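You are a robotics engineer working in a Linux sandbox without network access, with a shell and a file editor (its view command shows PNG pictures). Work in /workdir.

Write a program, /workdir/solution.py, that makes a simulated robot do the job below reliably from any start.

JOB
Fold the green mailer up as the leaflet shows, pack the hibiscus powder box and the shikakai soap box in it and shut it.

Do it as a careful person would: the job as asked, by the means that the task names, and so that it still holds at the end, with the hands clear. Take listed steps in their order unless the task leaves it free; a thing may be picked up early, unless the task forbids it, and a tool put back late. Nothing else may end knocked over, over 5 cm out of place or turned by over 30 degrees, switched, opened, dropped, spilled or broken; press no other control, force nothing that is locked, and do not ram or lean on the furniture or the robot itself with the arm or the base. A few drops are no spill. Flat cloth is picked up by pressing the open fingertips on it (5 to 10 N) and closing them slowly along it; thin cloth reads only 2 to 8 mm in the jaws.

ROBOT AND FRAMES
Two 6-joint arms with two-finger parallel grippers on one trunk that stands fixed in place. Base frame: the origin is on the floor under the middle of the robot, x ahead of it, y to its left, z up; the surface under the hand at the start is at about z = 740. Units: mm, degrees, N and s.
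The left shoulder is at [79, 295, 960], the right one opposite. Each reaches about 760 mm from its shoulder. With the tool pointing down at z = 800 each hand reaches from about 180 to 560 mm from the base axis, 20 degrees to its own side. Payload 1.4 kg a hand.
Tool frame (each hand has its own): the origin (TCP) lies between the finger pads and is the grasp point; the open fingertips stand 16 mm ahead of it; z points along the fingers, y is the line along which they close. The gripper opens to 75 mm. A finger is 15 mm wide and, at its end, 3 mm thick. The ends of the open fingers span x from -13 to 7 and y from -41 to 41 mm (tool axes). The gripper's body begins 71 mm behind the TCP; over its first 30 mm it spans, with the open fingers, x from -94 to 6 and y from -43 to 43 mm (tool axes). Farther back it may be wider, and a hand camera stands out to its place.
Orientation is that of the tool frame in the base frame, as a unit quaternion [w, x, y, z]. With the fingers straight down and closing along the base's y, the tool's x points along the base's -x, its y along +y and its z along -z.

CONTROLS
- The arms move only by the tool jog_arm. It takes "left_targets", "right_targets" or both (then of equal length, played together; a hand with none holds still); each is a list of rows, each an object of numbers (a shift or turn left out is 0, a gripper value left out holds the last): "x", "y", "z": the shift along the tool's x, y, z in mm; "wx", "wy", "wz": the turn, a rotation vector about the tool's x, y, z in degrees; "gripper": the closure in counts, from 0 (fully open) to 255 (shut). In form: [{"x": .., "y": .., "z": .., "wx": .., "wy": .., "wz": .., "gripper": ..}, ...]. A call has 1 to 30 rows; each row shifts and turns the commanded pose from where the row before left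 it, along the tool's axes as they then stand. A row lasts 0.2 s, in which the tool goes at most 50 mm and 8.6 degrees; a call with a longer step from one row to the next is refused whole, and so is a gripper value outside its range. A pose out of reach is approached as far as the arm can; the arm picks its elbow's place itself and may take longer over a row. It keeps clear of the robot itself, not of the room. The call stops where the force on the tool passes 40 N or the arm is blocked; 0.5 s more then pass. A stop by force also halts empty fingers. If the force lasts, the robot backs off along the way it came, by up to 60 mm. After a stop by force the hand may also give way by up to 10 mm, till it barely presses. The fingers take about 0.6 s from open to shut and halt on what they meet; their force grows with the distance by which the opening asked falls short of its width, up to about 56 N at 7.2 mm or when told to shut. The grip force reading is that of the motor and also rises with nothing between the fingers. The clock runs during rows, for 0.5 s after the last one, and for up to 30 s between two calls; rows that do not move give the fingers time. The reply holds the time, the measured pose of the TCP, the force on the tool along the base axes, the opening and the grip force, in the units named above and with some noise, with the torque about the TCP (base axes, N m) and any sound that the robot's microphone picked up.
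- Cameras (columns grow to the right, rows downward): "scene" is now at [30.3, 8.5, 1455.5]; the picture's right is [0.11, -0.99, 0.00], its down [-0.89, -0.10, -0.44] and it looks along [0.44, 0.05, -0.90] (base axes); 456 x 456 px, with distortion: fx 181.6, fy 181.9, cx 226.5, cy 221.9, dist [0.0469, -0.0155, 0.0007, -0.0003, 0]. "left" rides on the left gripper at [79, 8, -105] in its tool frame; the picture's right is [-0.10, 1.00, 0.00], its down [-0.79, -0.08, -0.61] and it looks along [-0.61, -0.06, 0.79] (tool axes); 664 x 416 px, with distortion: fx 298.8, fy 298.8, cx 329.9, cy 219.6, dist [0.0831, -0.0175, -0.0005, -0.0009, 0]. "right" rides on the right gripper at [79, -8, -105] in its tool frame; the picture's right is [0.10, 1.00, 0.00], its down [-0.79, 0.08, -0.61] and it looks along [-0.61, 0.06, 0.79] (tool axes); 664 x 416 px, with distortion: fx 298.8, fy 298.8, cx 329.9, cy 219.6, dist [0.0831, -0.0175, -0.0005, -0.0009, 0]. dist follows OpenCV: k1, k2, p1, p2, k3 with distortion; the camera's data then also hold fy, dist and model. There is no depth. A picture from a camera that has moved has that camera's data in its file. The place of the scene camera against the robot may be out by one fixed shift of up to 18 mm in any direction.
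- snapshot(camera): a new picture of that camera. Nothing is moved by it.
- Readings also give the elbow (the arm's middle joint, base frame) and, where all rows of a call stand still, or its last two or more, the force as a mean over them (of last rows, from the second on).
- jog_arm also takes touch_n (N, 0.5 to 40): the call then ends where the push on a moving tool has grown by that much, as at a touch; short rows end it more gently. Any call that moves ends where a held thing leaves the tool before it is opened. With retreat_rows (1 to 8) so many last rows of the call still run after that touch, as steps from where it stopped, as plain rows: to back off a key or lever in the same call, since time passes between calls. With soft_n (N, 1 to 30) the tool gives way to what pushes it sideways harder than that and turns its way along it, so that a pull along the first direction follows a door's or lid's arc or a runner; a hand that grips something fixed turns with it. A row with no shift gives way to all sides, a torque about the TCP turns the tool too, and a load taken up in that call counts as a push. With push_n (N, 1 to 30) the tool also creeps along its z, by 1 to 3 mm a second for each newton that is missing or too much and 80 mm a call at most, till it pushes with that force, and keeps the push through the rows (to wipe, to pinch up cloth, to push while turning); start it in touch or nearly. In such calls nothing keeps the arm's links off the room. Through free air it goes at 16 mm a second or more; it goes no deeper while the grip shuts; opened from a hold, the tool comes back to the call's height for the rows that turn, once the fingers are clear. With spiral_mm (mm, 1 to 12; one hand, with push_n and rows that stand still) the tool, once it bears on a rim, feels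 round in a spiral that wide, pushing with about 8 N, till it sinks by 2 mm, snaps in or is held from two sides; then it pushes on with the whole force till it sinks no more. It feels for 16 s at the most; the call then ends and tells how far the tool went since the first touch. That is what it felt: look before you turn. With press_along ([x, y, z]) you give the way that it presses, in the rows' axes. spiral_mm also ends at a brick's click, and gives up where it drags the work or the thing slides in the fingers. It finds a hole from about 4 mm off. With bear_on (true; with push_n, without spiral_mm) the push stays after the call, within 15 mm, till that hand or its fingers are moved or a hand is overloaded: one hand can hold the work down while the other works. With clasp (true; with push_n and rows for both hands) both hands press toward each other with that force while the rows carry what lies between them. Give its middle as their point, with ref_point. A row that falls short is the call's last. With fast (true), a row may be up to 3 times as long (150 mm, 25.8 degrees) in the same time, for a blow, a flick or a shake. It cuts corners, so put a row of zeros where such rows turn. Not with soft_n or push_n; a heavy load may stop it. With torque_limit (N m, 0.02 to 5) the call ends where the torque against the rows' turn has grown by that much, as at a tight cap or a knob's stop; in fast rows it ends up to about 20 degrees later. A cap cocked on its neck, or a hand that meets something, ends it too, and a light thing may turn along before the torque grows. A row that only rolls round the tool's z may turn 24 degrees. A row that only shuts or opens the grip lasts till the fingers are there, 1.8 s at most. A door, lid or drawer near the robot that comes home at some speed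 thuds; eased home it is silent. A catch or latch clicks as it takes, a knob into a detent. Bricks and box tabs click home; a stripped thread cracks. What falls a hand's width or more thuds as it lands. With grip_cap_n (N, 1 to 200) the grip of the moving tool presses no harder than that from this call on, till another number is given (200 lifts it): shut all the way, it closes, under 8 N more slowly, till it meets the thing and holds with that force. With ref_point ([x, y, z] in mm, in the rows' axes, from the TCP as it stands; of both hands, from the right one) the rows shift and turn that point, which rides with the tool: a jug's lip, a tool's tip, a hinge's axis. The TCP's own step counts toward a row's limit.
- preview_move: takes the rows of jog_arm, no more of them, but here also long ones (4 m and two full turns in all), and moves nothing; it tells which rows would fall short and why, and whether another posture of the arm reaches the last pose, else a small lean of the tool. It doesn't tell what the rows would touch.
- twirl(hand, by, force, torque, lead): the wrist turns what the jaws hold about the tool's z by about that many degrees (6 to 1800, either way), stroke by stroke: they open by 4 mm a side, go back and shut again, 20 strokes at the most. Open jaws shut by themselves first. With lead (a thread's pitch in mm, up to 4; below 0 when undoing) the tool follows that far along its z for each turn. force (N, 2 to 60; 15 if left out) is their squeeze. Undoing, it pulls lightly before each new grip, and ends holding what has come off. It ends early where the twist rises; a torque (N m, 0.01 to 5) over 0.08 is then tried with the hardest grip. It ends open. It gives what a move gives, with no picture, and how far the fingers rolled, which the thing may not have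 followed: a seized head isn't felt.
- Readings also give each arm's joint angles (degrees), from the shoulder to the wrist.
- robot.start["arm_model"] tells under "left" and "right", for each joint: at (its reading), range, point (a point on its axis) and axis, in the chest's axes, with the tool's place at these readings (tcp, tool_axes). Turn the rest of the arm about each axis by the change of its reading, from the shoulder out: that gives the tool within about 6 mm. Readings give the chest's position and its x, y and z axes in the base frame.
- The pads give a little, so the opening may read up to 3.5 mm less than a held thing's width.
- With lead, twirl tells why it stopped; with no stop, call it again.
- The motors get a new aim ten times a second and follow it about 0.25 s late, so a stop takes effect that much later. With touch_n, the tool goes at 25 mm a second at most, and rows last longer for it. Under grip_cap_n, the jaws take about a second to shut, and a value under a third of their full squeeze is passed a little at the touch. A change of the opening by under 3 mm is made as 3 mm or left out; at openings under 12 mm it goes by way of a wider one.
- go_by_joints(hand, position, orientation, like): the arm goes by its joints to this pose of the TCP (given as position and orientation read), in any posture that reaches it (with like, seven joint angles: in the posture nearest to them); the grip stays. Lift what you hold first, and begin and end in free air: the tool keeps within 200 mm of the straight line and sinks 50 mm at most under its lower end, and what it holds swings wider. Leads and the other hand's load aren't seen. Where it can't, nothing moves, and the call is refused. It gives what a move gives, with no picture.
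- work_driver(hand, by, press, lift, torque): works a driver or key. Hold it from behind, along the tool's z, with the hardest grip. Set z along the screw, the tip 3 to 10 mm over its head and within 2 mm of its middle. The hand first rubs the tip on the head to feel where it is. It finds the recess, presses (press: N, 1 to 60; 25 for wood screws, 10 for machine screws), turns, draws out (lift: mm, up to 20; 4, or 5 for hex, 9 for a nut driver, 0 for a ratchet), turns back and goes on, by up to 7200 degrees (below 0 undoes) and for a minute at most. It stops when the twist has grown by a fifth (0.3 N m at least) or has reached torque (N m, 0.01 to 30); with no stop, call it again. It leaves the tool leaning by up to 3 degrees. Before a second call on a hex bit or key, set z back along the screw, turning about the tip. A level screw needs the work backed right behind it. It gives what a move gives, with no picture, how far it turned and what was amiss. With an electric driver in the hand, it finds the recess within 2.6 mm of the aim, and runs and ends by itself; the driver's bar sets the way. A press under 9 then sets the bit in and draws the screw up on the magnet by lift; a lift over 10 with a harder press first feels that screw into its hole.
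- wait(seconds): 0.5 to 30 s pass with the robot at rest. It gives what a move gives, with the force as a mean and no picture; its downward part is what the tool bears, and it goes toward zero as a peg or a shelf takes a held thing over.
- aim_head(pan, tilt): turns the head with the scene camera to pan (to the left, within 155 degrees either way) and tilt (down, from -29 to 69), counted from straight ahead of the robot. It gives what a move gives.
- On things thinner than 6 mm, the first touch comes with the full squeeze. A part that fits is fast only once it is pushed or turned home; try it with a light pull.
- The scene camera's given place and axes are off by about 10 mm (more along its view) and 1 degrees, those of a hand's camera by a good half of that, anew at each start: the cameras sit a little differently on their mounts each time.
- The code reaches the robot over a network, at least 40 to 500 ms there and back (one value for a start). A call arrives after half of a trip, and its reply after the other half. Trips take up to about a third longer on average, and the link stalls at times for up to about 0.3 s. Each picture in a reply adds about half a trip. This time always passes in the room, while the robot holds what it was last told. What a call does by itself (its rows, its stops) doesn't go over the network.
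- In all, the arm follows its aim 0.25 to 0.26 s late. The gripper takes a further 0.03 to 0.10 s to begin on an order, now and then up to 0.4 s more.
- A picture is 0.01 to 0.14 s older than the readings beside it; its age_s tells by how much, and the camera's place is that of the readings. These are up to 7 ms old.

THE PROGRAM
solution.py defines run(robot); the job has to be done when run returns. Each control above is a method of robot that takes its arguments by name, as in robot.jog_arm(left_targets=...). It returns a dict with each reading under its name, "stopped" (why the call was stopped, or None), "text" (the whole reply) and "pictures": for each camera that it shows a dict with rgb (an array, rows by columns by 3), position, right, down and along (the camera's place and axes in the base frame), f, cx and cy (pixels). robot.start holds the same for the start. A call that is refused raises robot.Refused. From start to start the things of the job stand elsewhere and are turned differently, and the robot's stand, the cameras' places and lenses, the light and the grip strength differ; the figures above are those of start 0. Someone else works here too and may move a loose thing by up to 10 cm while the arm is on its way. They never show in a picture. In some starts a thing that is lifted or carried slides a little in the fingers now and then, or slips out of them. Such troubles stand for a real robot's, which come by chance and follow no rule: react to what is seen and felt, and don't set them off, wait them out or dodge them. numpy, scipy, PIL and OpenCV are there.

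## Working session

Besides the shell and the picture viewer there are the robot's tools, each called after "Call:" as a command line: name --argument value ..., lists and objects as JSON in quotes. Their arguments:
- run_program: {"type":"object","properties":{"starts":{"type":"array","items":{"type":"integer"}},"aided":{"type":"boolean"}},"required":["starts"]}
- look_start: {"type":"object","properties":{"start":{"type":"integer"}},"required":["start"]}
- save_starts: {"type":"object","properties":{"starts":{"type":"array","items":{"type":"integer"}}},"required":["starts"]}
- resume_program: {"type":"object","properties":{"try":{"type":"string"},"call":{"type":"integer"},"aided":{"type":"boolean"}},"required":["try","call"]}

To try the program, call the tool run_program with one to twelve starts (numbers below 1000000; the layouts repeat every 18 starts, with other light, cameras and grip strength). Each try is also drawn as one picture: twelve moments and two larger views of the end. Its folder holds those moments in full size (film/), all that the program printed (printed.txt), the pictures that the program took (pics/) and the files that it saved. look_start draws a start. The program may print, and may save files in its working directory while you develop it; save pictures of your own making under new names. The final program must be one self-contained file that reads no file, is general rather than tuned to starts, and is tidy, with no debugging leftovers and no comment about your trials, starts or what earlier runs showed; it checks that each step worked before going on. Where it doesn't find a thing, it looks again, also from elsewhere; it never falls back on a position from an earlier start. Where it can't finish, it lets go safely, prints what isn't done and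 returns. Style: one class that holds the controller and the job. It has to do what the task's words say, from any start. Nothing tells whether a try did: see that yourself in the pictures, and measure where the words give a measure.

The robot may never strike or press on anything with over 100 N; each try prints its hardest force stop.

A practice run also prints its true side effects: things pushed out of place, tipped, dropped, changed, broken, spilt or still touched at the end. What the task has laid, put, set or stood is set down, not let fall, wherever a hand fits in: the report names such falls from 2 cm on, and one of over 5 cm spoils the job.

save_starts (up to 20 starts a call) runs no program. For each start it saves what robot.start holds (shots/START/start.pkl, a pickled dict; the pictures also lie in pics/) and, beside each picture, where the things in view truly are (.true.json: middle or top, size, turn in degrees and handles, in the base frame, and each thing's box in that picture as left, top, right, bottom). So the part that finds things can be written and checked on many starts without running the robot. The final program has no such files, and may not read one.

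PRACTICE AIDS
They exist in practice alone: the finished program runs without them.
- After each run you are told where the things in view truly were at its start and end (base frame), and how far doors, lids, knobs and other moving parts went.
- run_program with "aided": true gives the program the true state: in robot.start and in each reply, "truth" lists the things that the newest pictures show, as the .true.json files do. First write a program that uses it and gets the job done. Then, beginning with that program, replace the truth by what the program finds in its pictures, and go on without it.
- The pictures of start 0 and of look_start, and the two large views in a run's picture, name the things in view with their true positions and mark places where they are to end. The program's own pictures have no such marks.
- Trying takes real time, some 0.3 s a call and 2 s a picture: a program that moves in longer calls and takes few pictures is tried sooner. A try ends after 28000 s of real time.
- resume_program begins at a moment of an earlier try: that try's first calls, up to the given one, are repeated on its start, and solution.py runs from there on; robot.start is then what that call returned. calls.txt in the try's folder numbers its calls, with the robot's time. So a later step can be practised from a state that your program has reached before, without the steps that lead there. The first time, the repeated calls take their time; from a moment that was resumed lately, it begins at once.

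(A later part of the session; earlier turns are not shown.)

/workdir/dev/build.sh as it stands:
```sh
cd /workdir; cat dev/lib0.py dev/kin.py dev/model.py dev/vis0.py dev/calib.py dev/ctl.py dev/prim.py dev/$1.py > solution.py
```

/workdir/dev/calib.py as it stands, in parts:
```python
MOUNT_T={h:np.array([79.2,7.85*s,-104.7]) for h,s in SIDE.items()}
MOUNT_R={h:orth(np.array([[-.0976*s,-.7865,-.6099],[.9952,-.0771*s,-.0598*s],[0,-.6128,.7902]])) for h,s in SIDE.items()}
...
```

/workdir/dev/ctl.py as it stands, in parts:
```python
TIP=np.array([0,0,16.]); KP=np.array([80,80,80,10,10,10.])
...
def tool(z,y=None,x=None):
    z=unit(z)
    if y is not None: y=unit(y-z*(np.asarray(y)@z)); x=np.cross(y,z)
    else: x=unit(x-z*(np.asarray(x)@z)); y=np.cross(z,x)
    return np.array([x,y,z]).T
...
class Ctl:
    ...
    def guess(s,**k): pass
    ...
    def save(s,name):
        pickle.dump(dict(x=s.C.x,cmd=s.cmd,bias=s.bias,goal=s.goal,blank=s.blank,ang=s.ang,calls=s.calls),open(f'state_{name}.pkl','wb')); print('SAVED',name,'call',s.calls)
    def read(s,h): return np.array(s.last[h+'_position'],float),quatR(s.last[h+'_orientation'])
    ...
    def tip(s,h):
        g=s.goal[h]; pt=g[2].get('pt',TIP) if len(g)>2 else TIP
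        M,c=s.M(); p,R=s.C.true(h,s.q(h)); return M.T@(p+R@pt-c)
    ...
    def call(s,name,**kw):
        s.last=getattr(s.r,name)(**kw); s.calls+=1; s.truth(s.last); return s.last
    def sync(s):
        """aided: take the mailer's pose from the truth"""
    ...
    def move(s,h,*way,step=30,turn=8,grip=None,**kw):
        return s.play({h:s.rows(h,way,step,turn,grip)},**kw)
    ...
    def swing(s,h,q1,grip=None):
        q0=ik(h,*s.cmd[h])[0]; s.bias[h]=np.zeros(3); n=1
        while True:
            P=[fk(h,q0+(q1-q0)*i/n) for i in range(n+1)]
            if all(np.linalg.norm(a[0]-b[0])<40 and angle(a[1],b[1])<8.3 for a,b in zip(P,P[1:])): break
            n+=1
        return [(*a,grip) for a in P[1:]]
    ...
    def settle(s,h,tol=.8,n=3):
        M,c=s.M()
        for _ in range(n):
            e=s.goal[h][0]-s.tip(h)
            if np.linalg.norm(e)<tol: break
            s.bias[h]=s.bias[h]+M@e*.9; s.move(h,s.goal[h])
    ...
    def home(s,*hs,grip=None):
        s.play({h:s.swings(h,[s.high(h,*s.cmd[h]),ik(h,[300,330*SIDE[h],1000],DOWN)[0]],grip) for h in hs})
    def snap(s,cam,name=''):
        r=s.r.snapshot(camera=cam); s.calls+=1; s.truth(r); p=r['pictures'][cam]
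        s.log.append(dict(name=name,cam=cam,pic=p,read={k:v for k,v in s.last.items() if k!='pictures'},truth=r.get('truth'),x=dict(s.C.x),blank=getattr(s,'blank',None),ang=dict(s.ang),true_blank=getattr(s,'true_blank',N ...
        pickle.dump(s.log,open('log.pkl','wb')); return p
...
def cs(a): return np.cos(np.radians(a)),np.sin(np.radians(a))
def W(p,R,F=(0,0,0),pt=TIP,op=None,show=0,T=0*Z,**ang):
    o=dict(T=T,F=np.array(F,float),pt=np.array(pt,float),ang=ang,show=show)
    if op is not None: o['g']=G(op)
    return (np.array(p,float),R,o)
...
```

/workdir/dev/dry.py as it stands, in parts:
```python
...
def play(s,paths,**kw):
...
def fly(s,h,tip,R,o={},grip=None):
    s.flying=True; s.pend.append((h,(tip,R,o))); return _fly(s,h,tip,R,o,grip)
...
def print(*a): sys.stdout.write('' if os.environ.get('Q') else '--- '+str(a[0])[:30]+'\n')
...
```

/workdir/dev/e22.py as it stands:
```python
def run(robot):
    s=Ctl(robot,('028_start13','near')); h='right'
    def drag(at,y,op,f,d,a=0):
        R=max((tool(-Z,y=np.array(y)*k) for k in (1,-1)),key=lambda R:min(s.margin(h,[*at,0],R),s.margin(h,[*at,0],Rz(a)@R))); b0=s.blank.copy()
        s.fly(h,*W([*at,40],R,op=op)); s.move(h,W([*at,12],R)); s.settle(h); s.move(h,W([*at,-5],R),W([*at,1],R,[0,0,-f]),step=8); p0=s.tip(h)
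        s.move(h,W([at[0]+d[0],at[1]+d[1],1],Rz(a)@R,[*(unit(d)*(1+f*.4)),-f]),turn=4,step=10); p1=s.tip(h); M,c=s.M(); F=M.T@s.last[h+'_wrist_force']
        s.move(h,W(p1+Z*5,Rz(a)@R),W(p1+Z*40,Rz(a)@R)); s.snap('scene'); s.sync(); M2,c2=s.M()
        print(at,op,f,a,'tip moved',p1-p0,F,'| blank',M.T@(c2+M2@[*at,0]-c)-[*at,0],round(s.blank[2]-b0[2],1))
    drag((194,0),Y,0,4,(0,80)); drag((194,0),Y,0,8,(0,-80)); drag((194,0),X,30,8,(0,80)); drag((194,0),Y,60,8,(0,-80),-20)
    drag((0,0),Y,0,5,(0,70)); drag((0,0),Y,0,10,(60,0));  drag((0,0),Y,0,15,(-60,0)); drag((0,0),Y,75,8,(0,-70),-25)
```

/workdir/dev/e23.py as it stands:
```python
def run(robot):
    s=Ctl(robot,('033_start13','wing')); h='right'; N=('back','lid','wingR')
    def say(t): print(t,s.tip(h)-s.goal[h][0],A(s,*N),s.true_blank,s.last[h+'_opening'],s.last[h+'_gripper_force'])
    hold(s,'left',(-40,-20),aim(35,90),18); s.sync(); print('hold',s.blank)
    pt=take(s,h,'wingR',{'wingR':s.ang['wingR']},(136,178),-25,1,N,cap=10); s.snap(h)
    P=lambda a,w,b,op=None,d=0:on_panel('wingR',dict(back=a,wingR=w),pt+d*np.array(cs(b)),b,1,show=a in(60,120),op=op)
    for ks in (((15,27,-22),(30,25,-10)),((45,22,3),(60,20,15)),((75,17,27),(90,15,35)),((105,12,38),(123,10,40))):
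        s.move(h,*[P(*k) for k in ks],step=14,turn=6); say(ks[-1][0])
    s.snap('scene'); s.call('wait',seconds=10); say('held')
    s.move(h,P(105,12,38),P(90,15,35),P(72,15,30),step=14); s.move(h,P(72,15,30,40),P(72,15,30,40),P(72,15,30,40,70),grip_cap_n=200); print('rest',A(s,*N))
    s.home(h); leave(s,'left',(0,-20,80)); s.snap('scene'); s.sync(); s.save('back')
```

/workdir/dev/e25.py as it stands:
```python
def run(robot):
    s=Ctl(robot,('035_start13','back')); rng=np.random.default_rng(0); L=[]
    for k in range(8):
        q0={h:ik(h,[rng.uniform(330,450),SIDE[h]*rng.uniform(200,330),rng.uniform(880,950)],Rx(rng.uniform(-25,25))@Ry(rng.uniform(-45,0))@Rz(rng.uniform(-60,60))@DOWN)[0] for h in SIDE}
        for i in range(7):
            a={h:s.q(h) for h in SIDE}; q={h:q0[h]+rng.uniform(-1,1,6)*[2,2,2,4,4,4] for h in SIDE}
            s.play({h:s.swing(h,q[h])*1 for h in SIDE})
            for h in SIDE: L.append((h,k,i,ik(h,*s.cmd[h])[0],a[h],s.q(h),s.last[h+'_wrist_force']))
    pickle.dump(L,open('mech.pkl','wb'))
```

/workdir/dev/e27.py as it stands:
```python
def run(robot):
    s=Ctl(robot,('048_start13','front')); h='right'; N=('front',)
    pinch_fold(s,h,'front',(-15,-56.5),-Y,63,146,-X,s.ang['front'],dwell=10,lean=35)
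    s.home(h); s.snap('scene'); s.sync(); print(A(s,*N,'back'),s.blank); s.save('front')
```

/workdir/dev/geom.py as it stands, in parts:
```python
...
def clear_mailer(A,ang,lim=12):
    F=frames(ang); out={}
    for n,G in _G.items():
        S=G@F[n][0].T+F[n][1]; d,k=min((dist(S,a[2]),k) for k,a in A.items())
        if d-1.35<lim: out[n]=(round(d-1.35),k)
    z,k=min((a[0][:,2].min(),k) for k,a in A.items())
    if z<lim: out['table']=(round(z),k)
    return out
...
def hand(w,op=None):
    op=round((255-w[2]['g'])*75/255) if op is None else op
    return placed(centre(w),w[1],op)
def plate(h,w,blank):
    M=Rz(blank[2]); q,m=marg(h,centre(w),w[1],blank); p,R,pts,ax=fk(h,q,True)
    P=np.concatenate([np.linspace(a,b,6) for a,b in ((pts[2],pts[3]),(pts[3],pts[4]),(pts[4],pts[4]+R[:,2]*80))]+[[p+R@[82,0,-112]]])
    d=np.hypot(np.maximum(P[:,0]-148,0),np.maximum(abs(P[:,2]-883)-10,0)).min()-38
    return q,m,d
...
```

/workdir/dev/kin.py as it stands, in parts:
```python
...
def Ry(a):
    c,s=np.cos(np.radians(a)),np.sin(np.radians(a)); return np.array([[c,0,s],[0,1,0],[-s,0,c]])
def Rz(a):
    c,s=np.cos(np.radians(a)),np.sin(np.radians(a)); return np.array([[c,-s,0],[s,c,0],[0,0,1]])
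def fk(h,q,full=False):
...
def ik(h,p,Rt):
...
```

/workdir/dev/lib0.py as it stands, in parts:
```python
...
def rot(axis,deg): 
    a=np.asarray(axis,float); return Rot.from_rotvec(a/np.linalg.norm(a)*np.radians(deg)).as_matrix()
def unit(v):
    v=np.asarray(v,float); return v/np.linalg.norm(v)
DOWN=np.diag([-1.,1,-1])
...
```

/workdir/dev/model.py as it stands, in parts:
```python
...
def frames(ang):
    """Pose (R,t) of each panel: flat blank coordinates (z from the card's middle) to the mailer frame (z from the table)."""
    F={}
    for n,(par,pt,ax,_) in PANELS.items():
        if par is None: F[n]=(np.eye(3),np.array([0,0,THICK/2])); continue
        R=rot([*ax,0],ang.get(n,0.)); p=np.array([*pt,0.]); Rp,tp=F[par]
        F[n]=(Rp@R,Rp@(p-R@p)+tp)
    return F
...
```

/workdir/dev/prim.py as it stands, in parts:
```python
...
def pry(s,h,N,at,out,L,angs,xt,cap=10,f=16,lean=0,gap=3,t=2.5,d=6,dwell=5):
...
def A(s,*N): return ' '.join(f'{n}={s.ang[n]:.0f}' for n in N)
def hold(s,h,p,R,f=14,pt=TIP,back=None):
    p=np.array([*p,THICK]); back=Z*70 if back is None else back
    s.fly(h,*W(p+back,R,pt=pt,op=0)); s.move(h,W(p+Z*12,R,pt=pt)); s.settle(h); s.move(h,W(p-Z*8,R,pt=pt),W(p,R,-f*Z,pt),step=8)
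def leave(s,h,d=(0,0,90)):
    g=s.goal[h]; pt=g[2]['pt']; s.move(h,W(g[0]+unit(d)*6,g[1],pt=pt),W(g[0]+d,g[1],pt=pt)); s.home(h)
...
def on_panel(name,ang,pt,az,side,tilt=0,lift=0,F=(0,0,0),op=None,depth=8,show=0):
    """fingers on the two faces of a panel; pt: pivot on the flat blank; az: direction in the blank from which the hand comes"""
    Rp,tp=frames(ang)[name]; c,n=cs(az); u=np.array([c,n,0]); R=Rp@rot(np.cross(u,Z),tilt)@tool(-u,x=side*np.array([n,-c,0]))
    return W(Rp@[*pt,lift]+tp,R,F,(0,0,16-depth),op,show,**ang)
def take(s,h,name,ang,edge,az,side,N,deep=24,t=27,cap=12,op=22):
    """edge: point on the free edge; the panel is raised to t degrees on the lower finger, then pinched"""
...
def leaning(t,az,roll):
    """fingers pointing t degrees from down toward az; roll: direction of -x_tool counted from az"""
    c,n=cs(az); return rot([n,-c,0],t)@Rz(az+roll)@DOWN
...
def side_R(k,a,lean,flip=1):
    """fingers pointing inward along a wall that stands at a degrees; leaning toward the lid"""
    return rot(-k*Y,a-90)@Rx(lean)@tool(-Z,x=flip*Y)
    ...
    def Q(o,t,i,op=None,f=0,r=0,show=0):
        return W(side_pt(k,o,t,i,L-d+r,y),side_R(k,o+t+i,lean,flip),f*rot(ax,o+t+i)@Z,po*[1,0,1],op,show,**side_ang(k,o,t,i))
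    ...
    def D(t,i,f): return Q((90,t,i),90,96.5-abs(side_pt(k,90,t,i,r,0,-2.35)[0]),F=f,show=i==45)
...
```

```bash
cd /workdir/dev; grep -n "pry(" e1[5-9].py e2*.py | cut -c1-220; cat ../runs/053_start13/trace.txt | cut -c1-190
```

```text
e20.py:5:    pry(s,h,['wingR','lid'],(82,186),X,54,(10,25,45,60),-Y); s.snap(h)
e20.py:6:    pry(s,h,['innerR','topR','outerR'],(163.1,0),X,62.2,(10,25,45,60),-Y); s.snap(h)
e20.py:7:    pry(s,h,['front'],(30,-56.5),-Y,63,(10,20,28),X); s.snap(h)
e21.py:3:    pry(s,h,['wingR','lid'],(82,186),X,54,(10,25,42),-Y,lean=22); s.snap(h); s.save('wing')
e21.py:4:    pry(s,h,['front'],(40,-56.5),-Y,63,(10,25,40,50),X,lean=15); s.snap(h); s.save('front')
e24.py:3:    pry(s,h,N,(25,-56.5),-Y,63,(15,25),X,lean=25,dwell=0); s.home(h)
e26.py:3:    pry(s,h,N,(18,-56.5),-Y,63,(15,24),-X,lean=0,dwell=0); s.home(h)
e29.py:3:    pry(s,h,N,(163.1,0),X,62.2,(15,25,33),-Y,lean=0,dwell=0,d=0); s.guess(innerR=12); assert s.ang['innerR']+s.ang['topR']>4
67 r g76,182,45 e4,-1,-7 F1,1,-0 op60.3/0 mv-0,0,1,-0,0 fearR=0 innerR=0 innerL=0 topR=0 outerR=0 topL=0 outerL=0 fearL=0 front=0 bearR=0 bearL=0 wingL=0 back=0 lid=0 tuck=0 wingR=9
68 l* g-40,-20,15 e-21,7,50 F-0,-0,3 op0.0/42 r g76,182,45 e4,-1,-7 F-1,1,-0 op60.3/0 mv-0,0,1,-0,0 
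69 l* g-40,-20,15 e-4,-1,6 F1,1,-0 op0.0/42 r g76,182,45 e4,-1,-7 F-0,0,-1 op60.3/0 mv-0,0,1,-0,0 
70 l* g-40,-20,15 e-1,-0,-0 F-2,-1,1 op0.0/42 r g76,182,45 e3,-1,-7 F1,-1,-0 op60.3/0 mv-0,0,1,-0,0 
71 l* g-40,-20,15 e1,1,1 F-2,-0,-0 op0.0/41 r g76,182,45 e3,-1,-7 F1,-1,-0 op60.3/0 mv-0,0,1,-0,0 
72 l* g-40,-20,3 e1,-2,-2 F0,1,13 op0.0/42 r g76,182,45 e3,-1,-7 F1,0,-0 op60.3/0 mv-0,0,0,-0,0 
73 l g-40,-20,3 e1,-2,-2 F2,1,12 op0.0/42 r* g143,174,67 e-2,2,3 F-0,-3,2 op22.3/0 mv-0,0,0,-0,0 
74 l g-40,-20,3 e1,-2,-2 F1,2,12 op0.0/42 r* g143,174,17 e1,-0,2 F-1,-4,3 op22.3/0 mv-0,0,0,-0,0 
75 l g-40,-20,3 e1,-2,-2 F0,2,12 op0.0/42 r* g143,174,17 e-0,-0,-1 F-2,-0,1 op22.3/0 mv-0,0,0,-0,0 
76 l g-40,-20,3 e1,-2,-2 F1,2,12 op0.0/41 r* g126,182,16 e-0,-0,1 F1,-1,1 op22.3/0 mv-0,0,0,-0,0 
77 l g-40,-20,3 e1,-2,-2 F1,1,13 op0.0/42 r* g107,188,23 e3,-1,-2 F1,-2,0 op22.5/0 mv1,0,0,-0,0 wingR=19
78 l g-40,-20,3 e1,-2,-2 F-0,2,12 op0.0/41 r* g111,188,16 e1,1,-0 F-1,-4,2 op2.3/54 mv1,0,0,-0,0 wingR=26
79 l g-40,-20,3 e1,-2,-2 F-0,1,14 op0.0/42 r* g118,159,80 e2,5,-12 F0,3,-2 op2.7/10 mv1,-1,0,-0,0 back=17 lid=11 wingR=28
80 l g-40,-20,3 e1,-3,-2 F1,1,14 op0.0/42 r* g120,110,119 e4,5,-6 F2,6,-3 op2.7/10 mv1,-1,0,-0,0 back=49 wingR=19
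81 l g-40,-20,3 e1,-3,-2 F1,1,12 op0.0/42 r* g121,53,130 e5,8,-3 F2,3,1 op2.7/10 mv1,-1,0,-0,0 back=80 lid=10 wingR=6
82 l g-40,-20,3 e1,-3,-2 F1,2,12 op0.0/41 r* g121,-5,114 e5,9,2 F5,-0,8 op2.7/10 mv1,-1,0,-0,0 back=109 lid=11 wingR=-3
83 l* g-170,-70,53 e10,-8,-1 F3,1,-1 op0.0/41 r g121,-5,114 e2,7,0 F2,-0,3 op2.7/10 mv-2,-2,0,-0,0 lid=8
84 r g121,-5,114 e2,6,-1 F-0,-1,5 op2.7/10 mv-2,-2,1,1,0 back=114 lid=7
85 r* g121,-45,81 e-0,11,4 F0,0,6 op3.4/13 mv-9,-12,0,7,0 bearR=-2 bearL=-2 back=136 lid=4
86 r* g121,-57,62 e-1,16,13 F2,0,5 op4.0/13 mv-11,-14,0,8,0 bearR=-6 back=139 lid=8 wingR=0
87 r* g121,-63,49 e-5,15,18 F2,0,10 op5.2/13 mv-17,-15,0,8,0 bearR=-11 back=142 lid=10
90 r* g121,61,130 e-0,-1,-3 F-1,-2,0 op2.9/6 mv-1,-13,4,8,2 fearR=2 outerR=2 bearR=-7 bearL=-7 back=88 lid=1 wingR=8
91 r* g183,62,162 e-1,1,-1 F-3,-4,-0 op39.9/0 mv-1,-13,0,8,0 outerR=0 back=85
92  mv-1,-13,0,8,0 
```

```bash
cd /workdir/dev; grep -n "wingR" e22.py e23.py e25.py e27.py | cut -c1-200; cat > e32.py <<'E'
def run(robot):
    s=Ctl(robot,('056_start13','front')); h='right'; N=('back','lid','wingR','bearR','bearL','front')
    def say(t): print(t,s.tip(h)-s.goal[h][0],A(s,*N),s.true_blank,s.last[h+'_opening'],s.last[h+'_gripper_force'])
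    pry(s,h,['wingR','lid'],(82,186),X,54,(15,26),-Y,lean=30,dwell=3); s.guess(wingR=9); assert s.ang['wingR']>5
    hold(s,'left',(-40,-8),leaning(25,0,0),14); s.sync()
    pt=take(s,h,'wingR',{'wingR':s.ang['wingR']},(136,178),-25,1,N[:3],cap=10)
    def P(a,w,b,f=0,op=None,d=0):
        p=on_panel('wingR',dict(back=a,wingR=w),pt+d*np.array(cs(b)),b,1,show=a in(90,156),op=op,F=-f*Z)
        return (p[0],on_panel('wingR',dict(back=min(a,130+(a-130)*.4),wingR=w),pt,b,1)[1],p[2])
    for ks in (((15,27,-22),(30,25,-10)),((45,22,3),(60,18,15)),((75,12,25),(90,5,28,1))):
        s.move(h,*[P(*k) for k in ks],step=14,turn=6); say(ks[-1][0])
    s.move(h,P(92,5,28,5)); s.move('left',W((-40,-8,12),s.goal['left'][1]),W((-60,-8,70),s.goal['left'][1]),W((-190,-8,70),s.goal['left'][1]))
    R=leaning(30,0,0); s.move('left',W((-180,0,12),R),W((-180,0,-6),R),W((-180,0,2),R,-14*Z),step=10); say('alone')
    for ks in (((105,0,28,4),(120,-5,26,4)),((135,-10,24,4),(145,-10,22,4)),((156,-10,22,4),)):
        s.move(h,*[P(*k) for k in ks],step=10,turn=6); say(ks[-1][0])
    s.snap('scene'); s.call('wait',seconds=30); say('held')
    s.move(h,P(145,-10,22,3),P(120,-5,26,2),P(100,0,28),P(88,0,28),step=14); s.move(h,P(88,0,28,0,40),P(88,0,28,0,40),P(88,0,28,0,40,70),grip_cap_n=200)
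    s.home(h); leave(s,'left'); s.snap('scene'); s.sync(); say('rest'); s.save('back')
E
python3 dry.py e32
```

```text
e23.py:2:    s=Ctl(robot,('033_start13','wing')); h='right'; N=('back','lid','wingR')
e23.py:5:    pt=take(s,h,'wingR',{'wingR':s.ang['wingR']},(136,178),-25,1,N,cap=10); s.snap(h)
e23.py:6:    P=lambda a,w,b,op=None,d=0:on_panel('wingR',dict(back=a,wingR=w),pt+d*np.array(cs(b)),b,1,show=a in(60,120),op=op)
--- ['wingR', 'lid']
l [-40  -8  -5] m68 HANDS14 
l [-40  -8   3] m68 HANDS16 
r [111 188  16] m34 innerR:7(cam)
r [111 188  16] m34 innerR:7(cam)
r [111 188  16] m34 innerR:7(cam)
r [111 188  16] m34 innerR:7(cam)
--- take
r [117 176  52] m33 innerR:7(cam)
--- 30
--- 60
--- 90
l [-180    0   12] m45 wingL:7(body)
l [-180    0    2] m45 wingL:7(body)
--- alone
r [121  23 125] m27  || wingL:1(body)
r [121  -5 114] m25  || wingL:1(body)
--- 120
r [121 -45  81] m11 wingR:-5(f+1_0)
--- 145
r [121 -58  60] m11 wingR:-5(f+1_0)
--- 156
--- held
r [121 -45  81] m11 wingR:-5(f+1_0)
r [121  -5 114] m25  || wingL:1(body)
r [121  34 128] m27  || wingL:1(body)
--- rest
```

```bash
cd /workdir/dev; sed -i 's/R=leaning(30,0,0); s.move(.left.,W((-180,0,12),R),W((-180,0,-6),R),W((-180,0,2),R,-14\*Z)/R=leaning(35,0,0); s.move("left",W((-200,0,12),R),W((-200,0,-6),R),W((-200,0,2),R,-14*Z)/; s/W((-190,-8,70)/W((-200,-8,70)/; s/(-40,-8),leaning/(-45,-10),leaning/; s/W((-40,-8,12)/W((-45,-10,12)/' e32.py; python3 dry.py e32 | grep -v innerR; cd ..; sh dev/build.sh e32
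```

```text
--- ['wingR', 'lid']
l [-45 -10  -5] m68 HANDS16 front:7(body) fearL:7(body)
l [-45 -10   3] m68 front:7(body)
r [143 174  67] m32  || front:7(body)
r [143 174  17] m32  || front:7(body)
r [126 182  15] m34  || front:7(body)
r [117 183  29] m34  || front:7(body)
r [107 188  23] m35  || front:7(body)
--- take
r [118 159  80] m25  || front:7(body)
--- 30
r [119 137 103] m20  || front:7(body)
r [120 110 119] m22  || front:7(body)
--- 60
r [121  82 127] m26  || front:7(body)
r [121  53 130] m27  || front:7(body)
--- 90
r [121  49 129] m27  || front:7(body)
--- alone
--- 120
r [121 -45  81] m11 wingR:-5(f+1_0)
--- 145
r [121 -58  60] m11 wingR:-5(f+1_0)
--- 156
--- held
r [121 -45  81] m11 wingR:-5(f+1_0)
--- rest
```

Call:
resume_program --try "056_start13" --call 117 --aided true

```text
start 13: the program ran to its end; ended at 392 s after 42 calls; force stops 0; side effects: none; picture: runs/057_start13/film.png
truly, at the start (base frame, mm): green mailer middle [409.0, -35.0, 741.0], turned -80.0 degrees; hibiscus powder box middle [502.0, 205.0, 749.0], turned 17.0 degrees; green mailer inside top [413.0, -35.0, 743.0], turned -80.0 degrees; shikakai soap box middle [372.0, 252.0, 749.0], turned -177.0 degrees; green mailer left inner wall middle [376.0, 156.0, 741.0], turned to 0.0 degrees (shut 90.0, open 0.0); green mailer left wall top middle [382.0, 122.0, 741.0], turned to 0.0 degrees (shut 90.0, open 0.0); green mailer left outer wall middle [388.0, 88.0, 741.0], turned to -0.0 degrees (shut 90.0, open 0.0); green mailer left front ear middle [304.0, 63.0, 741.0], turned to -0.0 degrees (shut 90.0, open 0.0); folded uniform shorts middle [378.0, -617.0, 763.0], turned -90.0 degrees; green mailer left back ear middle [475.0, 93.0, 741.0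], turned to 0.0 degrees (shut 90.0, open 0.0); folded uniform shorts middle [366.0, -627.0, 747.0], turned -91.0 degrees; green mailer right inner wall middle [442.0, -227.0, 741.0], turned to 0.0 degrees (shut 90.0, open 0.0); green mailer left lid wing middle [563.0, 98.0, 741.0], turned to 0.0 degrees (shut 90.0, open 0.0); green mailer front wall middle [323.0, -50.0, 741.0], turned to 0.0 degrees (shut 90.0, open 0.0); green mailer right front ear middle [343.0, -163.0, 741.0], turned to -0.0 degrees (shut 90.0, open 0.0); green mailer right wall top middle [436.0, -193.0, 741.0], turned to 0.0 degrees (shut 90.0, open 0.0)
truly, at the end (base frame, mm): green mailer middle [389.0, -16.0, 742.0], turned -94.0 degrees; hibiscus powder box middle [507.0, 213.0, 749.0], turned 15.0 degrees; green mailer inside top [393.0, -17.0, 743.0], turned -94.0 degrees; shikakai soap box middle [372.0, 252.0, 749.0], turned -177.0 degrees; green mailer right lid wing middle [452.0, -126.0, 859.0], turned to -1.7 degrees (shut 90.0, open 0.0); green mailer right inner wall middle [376.0, -210.0, 742.0], turned to 0.1 degrees (shut 90.0, open 0.0); green mailer right front ear middle [322.0, -127.0, 772.0], turned to -0.9 degrees (shut 90.0, open 0.0); green mailer right wall top middle [378.0, -176.0, 742.0], turned to -0.0 degrees (shut 90.0, open 0.0); green mailer left inner wall middle [402.0, 177.0, 742.0], turned to 0.4 degrees (shut 90.0, open 0.0); green mailer left front ear middle [337.0, 102.0, 772.0], turned to -0.9 degrees (shut 90.0, open 0.0); green mailer left lid wing middle [465.0, 84.0, 859.0], turned to 0.2 degrees (shut 90.0, open 0.0); green mailer right outer wall middle [381.0, -141.0, 742.0], turned to 0.0 degrees (shut 90.0, open 0.0); green mailer right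 back ear middle [442.0, -135.0, 771.0], turned to -1.2 degrees (shut 90.0, open 0.0); green mailer left wall top middle [400.0, 143.0, 742.0], turned to -0.3 degrees (shut 90.0, open 0.0); green mailer left outer wall middle [397.0, 108.0, 742.0], turned to -0.0 degrees (shut 90.0, open 0.0); green mailer tuck flap middle [467.0, -22.0, 941.0], turned to -1.4 degrees (shut 90.0, open 0.0)
truly, parts that move: green mailer left inner wall turns from 90 (shut) to 0 (open) degrees: 0 at the start, 0 to 1.2 on the way, 0.4 at the end; green mailer left wall top turns from 90 (shut) to 0 (open) degrees: 0 at the start, -0.4 to 0.8 on the way, -0.3 at the end; green mailer left outer wall turns from 90 (shut) to 0 (open) degrees: -0 at the start, -2.6 to 2 on the way, -0 at the end; green mailer left front ear turns from 90 (shut) to 0 (open) degrees: -0 at the start, -14.3 to 0.1 on the way, -0.9 at the end; green mailer left back ear turns from 90 (shut) to 0 (open) degrees: 0 at the start, -11.6 to 0.2 on the way, -1.2 at the end; green mailer right inner wall turns from 90 (shut) to 0 (open) degrees: 0 at the start, 0 to 0.1 on the way, 0.1 at the end; green mailer left lid wing turns from 90 (shut) to 0 (open) degrees: 0 at the start, 0 to 0.2 on the way, 0.2 at the end; green mailer front wall turns from 90 (shut) to 0 (open) degrees: 0 at the start, 0 to 143.2 on the way, 85.1 at the end
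['wingR', 'lid'] [1 0 g0 o59.6,-4.0 i-2.8,-1.6] [1 0 g10 o56.8,-3.8 i-1.9,-1.6] [16 0 g7 o54.3,10.9 i-2.9,-1.0] [27 0 g6 o48.0,20.7 i-0.2,0.4] [27 0 g6 o48.3,20.1 i0.3,-0.2] rest [9.5, 0.0]
take [back=0 lid=0 wingR=10 op21.6 [ 0.3  0.6 -0.1]] [back=0 lid=0 wingR=10 op21.6 [ 1.7 -2.   0.4]] [back=1 lid=0 wingR=18 op21.8 [ 4.5 -2.7 -2.9]] [back=0 lid=-0 wingR=26 op2.1 [ 0.4 -0.5  0.3]]
30 [  1.    3.2 -12. ] back=18 lid=10 wingR=27 bearR=1 bearL=0 front=85 (390.0, -20.0, 741.0, -90.0, 0) 2.7 10.9
60 [ 3.7  4.4 -6.5] back=50 lid=10 wingR=19 bearR=1 bearL=0 front=85 (389.0, -20.0, 741.0, -90.0, 0) 2.7 11.1
   >> 145 the left forearm leant on something, up to 4 N
90 [ 5.7 10.  -3.6] back=77 lid=10 wingR=9 bearR=1 bearL=0 front=85 (388.0, -21.0, 741.0, -91.0, 0) 4.2 12.3
   >> 146 the left forearm leant on something, up to 4 N
alone [ 5.8  5.2 -5. ] back=77 lid=13 wingR=3 bearR=1 bearL=0 front=85 (389.0, -16.0, 742.0, -94.0, 0) 2.9 7.7
120 [2.2 0.2 0.1] back=77 lid=7 wingR=-7 bearR=1 bearL=0 front=85 (389.0, -16.0, 743.0, -94.0, 1) 2.9 9.4
145 [-0.4  2.6  6.1] back=77 lid=7 wingR=-9 bearR=-2 bearL=-2 front=85 (389.0, -16.0, 742.0, -94.0, 0) 3.6 11.2
156 [-2.2  5.4 14.7] back=77 lid=7 wingR=-5 bearR=-7 bearL=-7 front=85 (389.0, -16.0, 741.0, -94.0, 0) 4.4 13.4
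held [-2.2  5.  13.6] back=77 lid=7 wingR=-5 bearR=-12 bearL=-12 front=85 (389.0, -16.0, 741.0, -94.0, 0) 4.4 13.0
rest [ 135.9 -127.6   89. ] back=83 lid=1 wingR=-2 bearR=-1 bearL=-1 front=85 (389.0, -16.0, 742.0, -94.0, 0) 39.9 0.0
SAVED back call 159
```

```bash
cd /workdir/dev; cat >> prim.py <<'E'
def ear_way(k,wall,wa,a,R,r=38,z=32,off=7,f=0,op=0,up=0,show=0):
    n=('fear' if wall=='front' else 'bear')+'RL'[k<0]; Rp,tp=frames({wall:wa,n:a})[n]; sg=-1 if wall=='front' else 1
    return W(Rp@[k*(89.9+r),sg*(56.5+z),-off]+tp-R[:,2]*up,R,f*Rp@Z,TIP,op,show,**{n:a})
def push_ear(s,h,k,wall,R,dwell=10,a1=124):
    n=('fear' if wall=='front' else 'bear')+'RL'[k<0]; Q=lambda a,**kw:ear_way(k,wall,s.ang[wall],a,R,**kw)
    s.fly(h,*Q(0,off=16,up=50)); s.move(h,Q(0,off=16)); s.settle(h)
    s.move(h,Q(0),*[Q(a,f=2) for a in (15,30,45,60,75,90)],step=8); s.move(h,Q(105,f=2),Q(a1,f=2.5,off=5,show=1),step=6); o=A(s,n,wall); e=s.tip(h)-s.goal[h][0]
    s.call('wait',seconds=dwell); o+=' | '+A(s,n,wall)
    s.move(h,Q(95,f=1),Q(65),Q(65,off=14),Q(65,off=14,up=60),step=12); s.snap(h); print(o,e,'rest',A(s,n,wall),s.true_blank)
E
cat > e33.py <<'E'
def run(robot):
    s=Ctl(robot,('057_start13','back')); s.ang['back']=83
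    for k,h,o in ((1,'right','left'),(-1,'left','right')):
        hold(s,o,(-62*k,0),leaning(25,90-90*k,0),18)
        push_ear(s,h,k,'front',side_R(k,45,30,-1)); push_ear(s,h,k,'back',side_R(k,45,BL,-1)); s.home(h); leave(s,o,(-40*k,0,90)); s.snap('scene'); s.sync()
    s.save('ears')
BL=float(os.environ.get('BL',20))
E
python3 dry.py e33 | cut -c1-150 | head -70
```

```text
r [ 159 -100   62] m1 PLATE-17  q[  3   2 174 -39  57  33]
r [128 -75  32] m7  q[ 12  23 168 -58  63  40]
r [155 -61  72] m11 PLATE-4 
--- fearR=124 front=85 | fearR=124
r [128  67  32] m50 bearR:-4(f-1_0)
r [128  57  33] m49 bearR:-4(f-1_0)
r [97 23 38] m41 wingR:2(body)
r [87 22 38] m41 wingR:-5(body)
r [73 26 37] m43 wingR:-12(body)
r [94 22 38] m41 wingR:0(body)
--- bearR=124 back=83 | bearR=124 
r [62  0 -5] m62 bearR:1(body) fearR:2(body)
l [-159 -100   62] m10 PLATE-9 
--- fearL=124 front=85 | fearL=124
l [-128   67   32] m49 bearL:-4(f+1_0)
l [-128   57   33] m49 bearL:-4(f+1_0)
l [-97  23  38] m51 wingL:2(body)
l [-87  22  38] m51 wingL:-5(body)
l [-73  26  37] m53 wingL:-13(body)
l [-94  22  38] m51 wingL:0(body)
--- bearL=124 back=83 | bearL=124 
```

```bash
cd /workdir/dev; cat > t3.py <<'E'
exec(open('geom.py').read()); exec(open('prim.py').read())
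blank=np.array([400,-20,-90.])
for wall in ('front','back'):
  res=[]
  for el in (25,35,45,55,65):
    for lean in (-10,0,10,20,30,40):
      for flip in (-1,1):
        m=99;pl=99;cl=99;who=''
        for k,h in ((1,'right'),(-1,'left')):
          R=side_R(k,el,lean,flip)
          for a,off in ((0,16),(45,7),(90,7),(122,5)):
            w=ear_way(k,wall,84,a,R,off=off); q,mm,p=plate(h,w,blank); m=min(m,mm); pl=min(pl,p)
            if k==1:
              ang=dict(front=85,back=84,fearR=68,bearR=0); ang.update(w[2]['ang']); D=clear_mailer(hand(w,0),ang,30)
              for n,(d,part) in D.items():
                if n in w[2]['ang'] and part[-1]=='0' and part[0]=='f': d+=14
                if d<cl: cl,who=d,(n,part,a)
        res.append((min(m,pl/1.5,cl*1.2),el,lean,flip,round(m),round(pl),cl,who))
  print(wall); [print(r) for r in sorted(res,key=lambda r:-r[0])[:8]]
E
python3 t3.py
```

```text
front
(16.8, 25, 20, -1, 22, 46, 14, ('fearR', 'f+1_0', 122))
(16.8, 35, 20, -1, 22, 36, 14, ('fearR', 'f+1_0', 122))
(16.8, 45, 20, -1, 23, 28, 14, ('fearR', 'f+1_0', 122))
(np.float64(15.4547405607241), 55, 20, -1, 25, 23, 13, ('fearR', 'f+1_0', 122))
(np.float64(13.486863135798865), 65, 20, -1, 28, 20, 13, ('fearR', 'f+1_0', 122))
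(13.2, 25, 10, -1, 24, 53, 11, ('wingR', 'body', 122))
(12.0, 35, 30, -1, 13, 34, 10, ('front', 'f+1_1', 122))
(10.799999999999999, 45, 30, -1, 13, 28, 9, ('front', 'f+1_1', 122))
back
(9.6, 25, 20, -1, 28, 99, 8, ('wingR', 'body', 122))
(7.199999999999999, 25, 30, -1, 22, 99, 6, ('fearR', 'f+1_1', 122))
(7.199999999999999, 35, 30, -1, 36, 99, 6, ('fearR', 'f-1_1', 122))
(3.5999999999999996, 55, 40, -1, 30, 99, 3, ('fearR', 'f-1_1', 122))
(2.4, 45, 30, -1, 37, 99, 2, ('wingR', 'body', 122))
(2.4, 55, 30, -1, 40, 99, 2, ('wingR', 'body', 122))
(0.0, 25, 10, -1, 24, 99, 0, ('wingR', 'body', 122))
(-1.2, 45, 40, -1, 28, 99, -1, ('fearR', 'f-1_1', 122))
```

```bash
cd /workdir/dev; sed -i 's/return W(Rp@\[k\*(89.9+r),sg\*(56.5+z),-off\]+tp-R\[:,2\]\*up,R/return W(Rp@[k*(89.9+r),sg*(56.5+z),-off]+tp+up*np.array([k*.8,0,.7]),R/' prim.py; sed -i "s/side_R(k,45,30,-1)/side_R(k,35,20,-1)/; s/side_R(k,45,BL,-1)/side_R(k,30,24,-1)/" e33.py; python3 dry.py e33 | cut -c1-150 | head -70
```

```text
r [168 -75  67] m18 PLATE-5 
--- fearR=124 front=85 | fearR=124
r [128  67  32] m38 bearR:-4(f-1_0)
r [73 26 37] m36 wingR:6(body)
--- bearR=124 back=83 | bearR=124 
r [62  0 -5] m62 bearR:1(body) fearR:2(body)
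--- fearL=124 front=85 | fearL=124
l [-128   67   32] m36 bearL:-4(f+1_0)
l [-73  26  37] m43 wingL:5(body)
--- bearL=124 back=83 | bearL=124 
```

```bash
cd /workdir/dev; sed -i "s/side_R(k,35,20,-1)/side_R(k,35,12,-1)/" e33.py; python3 dry.py e33 | cut -c1-150 | head -4; cd ..; sh dev/build.sh e33
```

```text
r [168 -75  67] m27 PLATE5 
r [128 -66  33] m26 fearR:-4(f+1_0)
--- fearR=124 front=85 | fearR=124
r [128  67  32] m38 bearR:-4(f-1_0)
```

Call:
resume_program --try "057_start13" --call 159 --aided true

```text
start 13: the program ran to its end; ended at 542 s after 58 calls; force stops 1, the hardest at 40 N; side effects: none; picture: runs/058_start13/film.png
truly, at the start (base frame, mm): green mailer middle [409.0, -35.0, 741.0], turned -80.0 degrees; hibiscus powder box middle [502.0, 205.0, 749.0], turned 17.0 degrees; green mailer inside top [413.0, -35.0, 743.0], turned -80.0 degrees; shikakai soap box middle [372.0, 252.0, 749.0], turned -177.0 degrees; green mailer left inner wall middle [376.0, 156.0, 741.0], turned to 0.0 degrees (shut 90.0, open 0.0); green mailer left wall top middle [382.0, 122.0, 741.0], turned to 0.0 degrees (shut 90.0, open 0.0); green mailer left outer wall middle [388.0, 88.0, 741.0], turned to -0.0 degrees (shut 90.0, open 0.0); green mailer left front ear middle [304.0, 63.0, 741.0], turned to -0.0 degrees (shut 90.0, open 0.0); folded uniform shorts middle [378.0, -617.0, 763.0], turned -90.0 degrees; green mailer left back ear middle [475.0, 93.0, 741.0], turned to 0.0 degrees (shut 90.0, open 0.0); folded uniform shorts middle [366.0, -627.0, 747.0], turned -91.0 degrees; green mailer right inner wall middle [442.0, -227.0, 741.0], turned to 0.0 degrees (shut 90.0, open 0.0); green mailer left lid wing middle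 [563.0, 98.0, 741.0], turned to 0.0 degrees (shut 90.0, open 0.0); green mailer front wall middle [323.0, -50.0, 741.0], turned to 0.0 degrees (shut 90.0, open 0.0); green mailer right front ear middle [343.0, -163.0, 741.0], turned to -0.0 degrees (shut 90.0, open 0.0); green mailer right wall top middle [436.0, -193.0, 741.0], turned to 0.0 degrees (shut 90.0, open 0.0)
truly, at the end (base frame, mm): green mailer middle [389.0, -53.0, 741.0], turned -62.0 degrees; hibiscus powder box middle [507.0, 213.0, 749.0], turned 15.0 degrees; green mailer inside top [392.0, -51.0, 743.0], turned -62.0 degrees; shikakai soap box middle [372.0, 252.0, 749.0], turned -177.0 degrees; green mailer right front ear middle [393.0, -181.0, 772.0], turned to 5.2 degrees (shut 90.0, open 0.0); green mailer left lid wing middle [416.0, 81.0, 856.0], turned to 0.2 degrees (shut 90.0, open 0.0); green mailer right inner wall middle [481.0, -224.0, 742.0], turned to 0.4 degrees (shut 90.0, open 0.0); green mailer right wall top middle [465.0, -194.0, 742.0], turned to 1.1 degrees (shut 90.0, open 0.0); green mailer right outer wall middle [448.0, -163.0, 742.0], turned to 0.0 degrees (shut 90.0, open 0.0); green mailer left inner wall middle [297.0, 118.0, 742.0], turned to 0.2 degrees (shut 90.0, open 0.0); green mailer front wall middle [337.0, -81.0, 773.0], turned to 84.6 degrees (shut 90.0, open 0.0); green mailer right lid wing middle [516.0, -104.0, 856.0], turned to -1.6 degrees (shut 90.0, open 0.0); green mailer left back ear middle [391.0, 79.0, 771.0], turned to 1.5 degrees (shut 90.0, open 0.0); green mailer left wall top middle [313.0, 88.0, 742.0], turned to -0.3 degrees (shut 90.0, open 0.0); green mailer right back ear middle [500.0, -123.0, 770.0], turned to -1.0 degrees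 (shut 90.0, open 0.0); folded uniform shorts middle [378.0, -617.0, 763.0], turned -90.0 degrees
truly, parts that move: green mailer left inner wall turns from 90 (shut) to 0 (open) degrees: 0 at the start, 0 to 1.2 on the way, 0.2 at the end; green mailer left wall top turns from 90 (shut) to 0 (open) degrees: 0 at the start, -0.4 to 0.8 on the way, -0.3 at the end; green mailer left outer wall turns from 90 (shut) to 0 (open) degrees: -0 at the start, -2.6 to 2 on the way, 0.1 at the end; green mailer left front ear turns from 90 (shut) to 0 (open) degrees: -0 at the start, -1.3 to -0 on the way, -1.2 at the end; green mailer left back ear turns from 90 (shut) to 0 (open) degrees: 0 at the start, -11.6 to 1.5 on the way, 1.5 at the end; green mailer right inner wall turns from 90 (shut) to 0 (open) degrees: 0 at the start, 0 to 0.5 on the way, 0.4 at the end; green mailer left lid wing turns from 90 (shut) to 0 (open) degrees: 0 at the start, 0 to 0.2 on the way, 0.2 at the end; green mailer front wall turns from 90 (shut) to 0 (open) degrees: 0 at the start, 0 to 119.3 on the way, 84.6 at the end
   >> 161 the left forearm leant on something, up to 10 N | stopped in row 2 (left hand): the arm wa
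   >> 162 the left forearm leant on something, up to 9 N | stopped in row 3 (left hand): the force o
fearR=10 front=119 | fearR=10 front=119 [-1.9 -8.2  5.7] rest fearR=7 front=86 (404.0, -11.0, 741.0, -78.0, 0)
bearR=-1 back=74 | bearR=-1 back=74 [-0.5  3.2  3.4] rest bearR=-1 back=74 (404.0, -11.0, 741.0, -78.0, 0)
   >> 195 left hand out of reach, approached as far as the arm can: row 1 (row 1: the arm would meet
   >> 196 left hand out of reach, approached as far as the arm can: row 1 (row 1: the arm would meet
   >> 197 left hand out of reach, approached as far as the arm can: row 1 (row 1: the arm would meet
   >> 198 left hand out of reach, approached as far as the arm can: row 1 (row 1: the arm would meet
fearL=-1 front=85 | fearL=-1 front=85 [-36.9 -11.9  34.7] rest fearL=-1 front=85 (403.0, -12.0, 741.0, -78.0, 0)
   >> 204 the left forearm leant on something, up to 31 N | stopped in row 12 (left hand): the arm w
bearL=2 back=75 | bearL=1 back=75 [3.6 5.1 7.8] rest bearL=2 back=75 (389.0, -53.0, 741.0, -62.0, 0)
SAVED ears call 217
```

```bash
cd /workdir; head -8 runs/058_start13/trace.txt | cut -c1-200; ls runs/058_start13/film; grep -n "16[0-3]" runs/058_start13/calls.txt | head -5 | cut -c1-200
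```

```text
160 l* g-62,0,73 e1,1,4 F-0,-1,2 op0.0/42 mv0,0,1,-0,0 fearR=-1 innerR=0 innerL=0 topR=0 outerR=0 topL=0 outerL=0 fearL=-1 front=85 bearR=-1 bearL=-1 wingL=0 back=83 lid=1 tuck=-1 wingR=-2
161 l* g-62,0,15 e2,4,37 F-1,0,1 op0.0/42 mv5,-10,0,4,0 back=80
162 l* g-62,0,15 e5,12,-7 F0,0,-0 op0.0/0 mv5,-10,0,3,0 back=74 lid=0
163 l* g-62,0,15 e-6,-14,-1 F1,4,-2 op0.0/0 mv5,-10,0,3,0 
164 l* g-62,0,15 e-0,-1,5 F-1,-2,1 op0.0/0 mv5,-10,0,3,0 
165 l* g-62,0,3 e-4,-1,0 F1,0,16 op0.0/0 mv5,-10,0,3,0 
166 l g-62,0,3 e-4,-1,0 F1,-0,16 op0.0/0 r* g168,-75,67 e-2,1,2 F-1,-1,2 op0.0/42 mv5,-10,0,3,0 
167 l g-62,0,3 e-4,-1,0 F1,0,16 op0.0/0 r* g128,-75,32 e-2,-1,3 F3,-1,4 op0.0/42 mv5,-10,0,3,0 fearR=7 front=87
00_273s.png
01_292s.png
02_324s.png
03_343s.png
04_376s.png
05_391s.png
06_437s.png
07_462s.png
08_466s.png
09_499s.png
10_542s.png
11_542s.png
160:160 395.6 s jog_arm
161:161 396.8 s jog_arm
162:162 398.3 s jog_arm
163:163 399.2 s jog_arm
```

View /workdir/runs/058_start13/film.png

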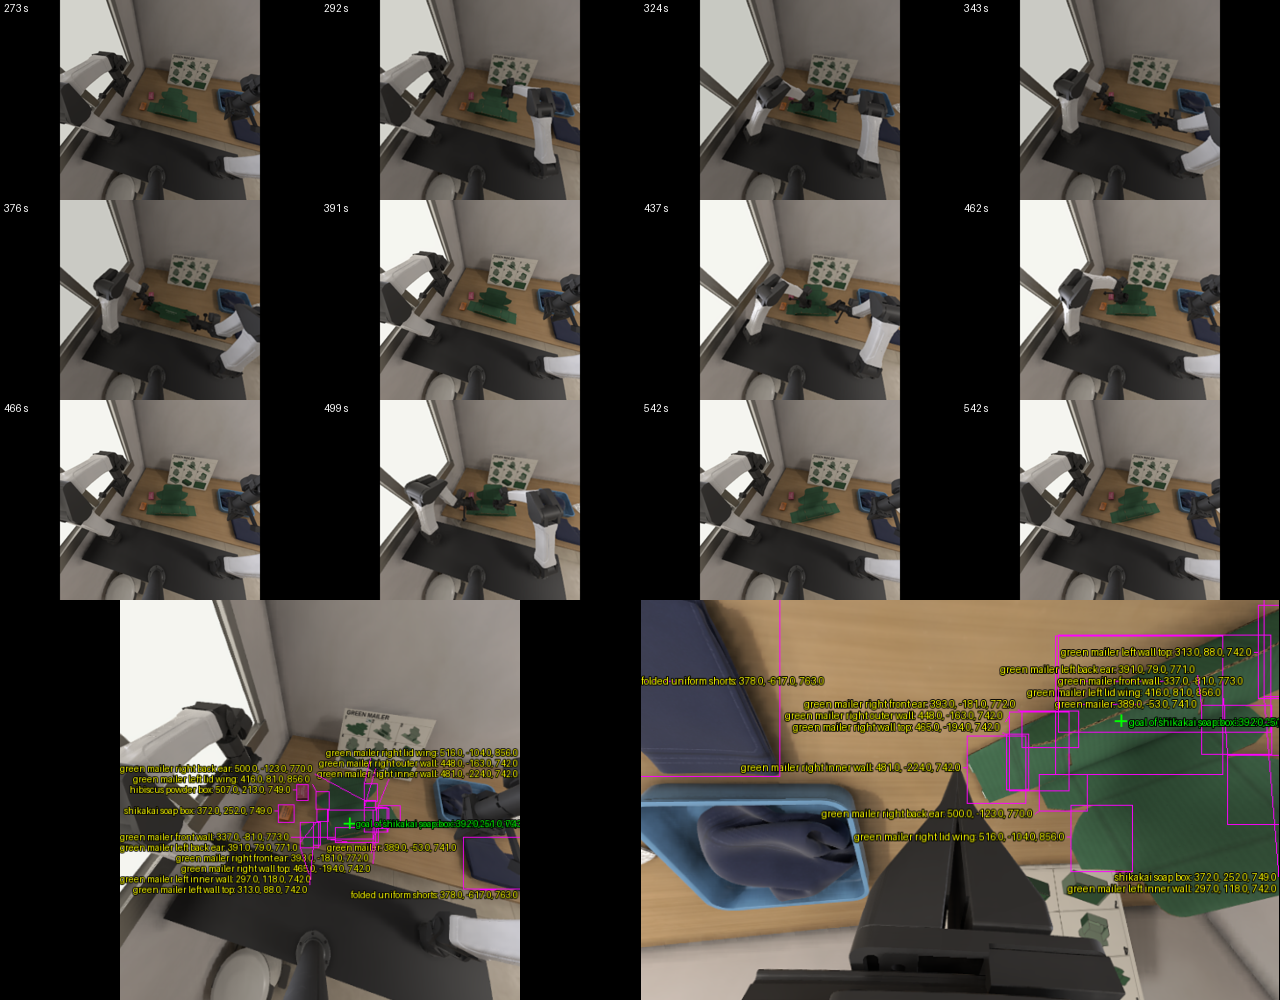

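```bash
cd /workdir/dev; cat > e34.py <<'E'
def run(robot):
    s=Ctl(robot,('033_start13','nominal')); s.home('left','right',grip=0)
    def look(h,eye,at):
        best=None
        for r in range(0,360,15):
            z=unit(np.array(at)-eye); Rc=tool(z,x=np.cross(z,Z))@Rz(r); R=Rc@MOUNT_R[h].T; p=np.array(eye)-R@MOUNT_T[h]; q,m=ik(h,p,R)
            if best is None or m>best[0]: best=(m,q,r)
        return best
    for pl,Rl,eye in (((400,120,830),DOWN,(420,-170,1040)),((400,120,830),DOWN,(250,-130,1040)),((380,200,830),Rz(-40)@Ry(0)@rot(X,-30)@DOWN,(470,-30,1040)),((330,60,830),DOWN,(400,-220,1040)),((420,300,830),DOWN,(420,10,1020))):
        ql,m=ik('left',np.array(pl,float),Rl); Wp=fk('left',ql,True)[2][4]; b=look('right',np.array(eye,float),Wp+[0,0,15]); print(m,b)
        if b[0]<3: continue
        s.home('right'); s.play({'left':s.swing('left',ql,0)}); s.play({'right':s.swing('right',b[1],0)}); s.snap('right','arm'); s.snap('scene','arm')
E
Q=1 python3 - <<'E'
exec(open('geom.py').read())
def look(h,eye,at):
    best=None
    for r in range(0,360,15):
        z=unit(np.array(at)-eye); Rc=tool(z,x=np.cross(z,Z))@Rz(r); R=Rc@MOUNT_R[h].T; p=np.array(eye)-R@MOUNT_T[h]; q,m=ik(h,p,R)
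        if best is None or m>best[0]: best=(m,q,r,p)
    return best
for pl,Rl,eye in (((400,120,830),DOWN,(420,-170,1040)),((400,120,830),DOWN,(250,-130,1040)),((380,200,830),Rz(-40)@Ry(0)@rot(X,-30)@DOWN,(470,-30,1040)),((330,60,830),DOWN,(400,-220,1040)),((420,300,830),DOWN,(420,10,1020))):
    ql,m=ik('left',np.array(pl,float),Rl); Wp=fk('left',ql,True)[2][4]; print(m,Wp,look('right',np.array(eye,float),Wp+[0,0,15]))
E
```

```text
33.211662367728195 [444.  120.  996.3] (np.float64(62.68340262208629), array([ 30.1,   4.3, 103.5,  24.3,  64.7, -54.2]), 150, array([ 431.3,  -39.7, 1026. ]))
33.211662367728195 [444.  120.  996.3] (np.float64(60.769979176047514), array([ 49.2,  -8.2, 112.7,  27.2,  96.9,  -8.3]), 165, array([ 330.4,  -26.8, 1026.9]))
19.698737942487966 [467.2 235.4 974. ] (np.float64(47.82795828472189), array([ 46.3,  21.7,  97.5,  -2.2,  83. , -70.2]), 120, array([ 469.7,   99. , 1014.5]))
37.2658923141028 [374.   60.  996.3] (np.float64(48.74193077005765), array([ 22.5,  -5.3, 111.4,  34. ,  52.5, -69.3]), 150, array([ 388.5,  -89.8, 1025.5]))
36.10814166696393 [464.  300.  996.3] (np.float64(59.66739470216563), array([ 54.8,  24.2,  99.4, -14.2,  97.2, -58.3]), 120, array([ 440.8,  139.8, 1015.4]))
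```

```bash
cd /workdir; sh dev/build.sh e34
```

```text
(no output)
```

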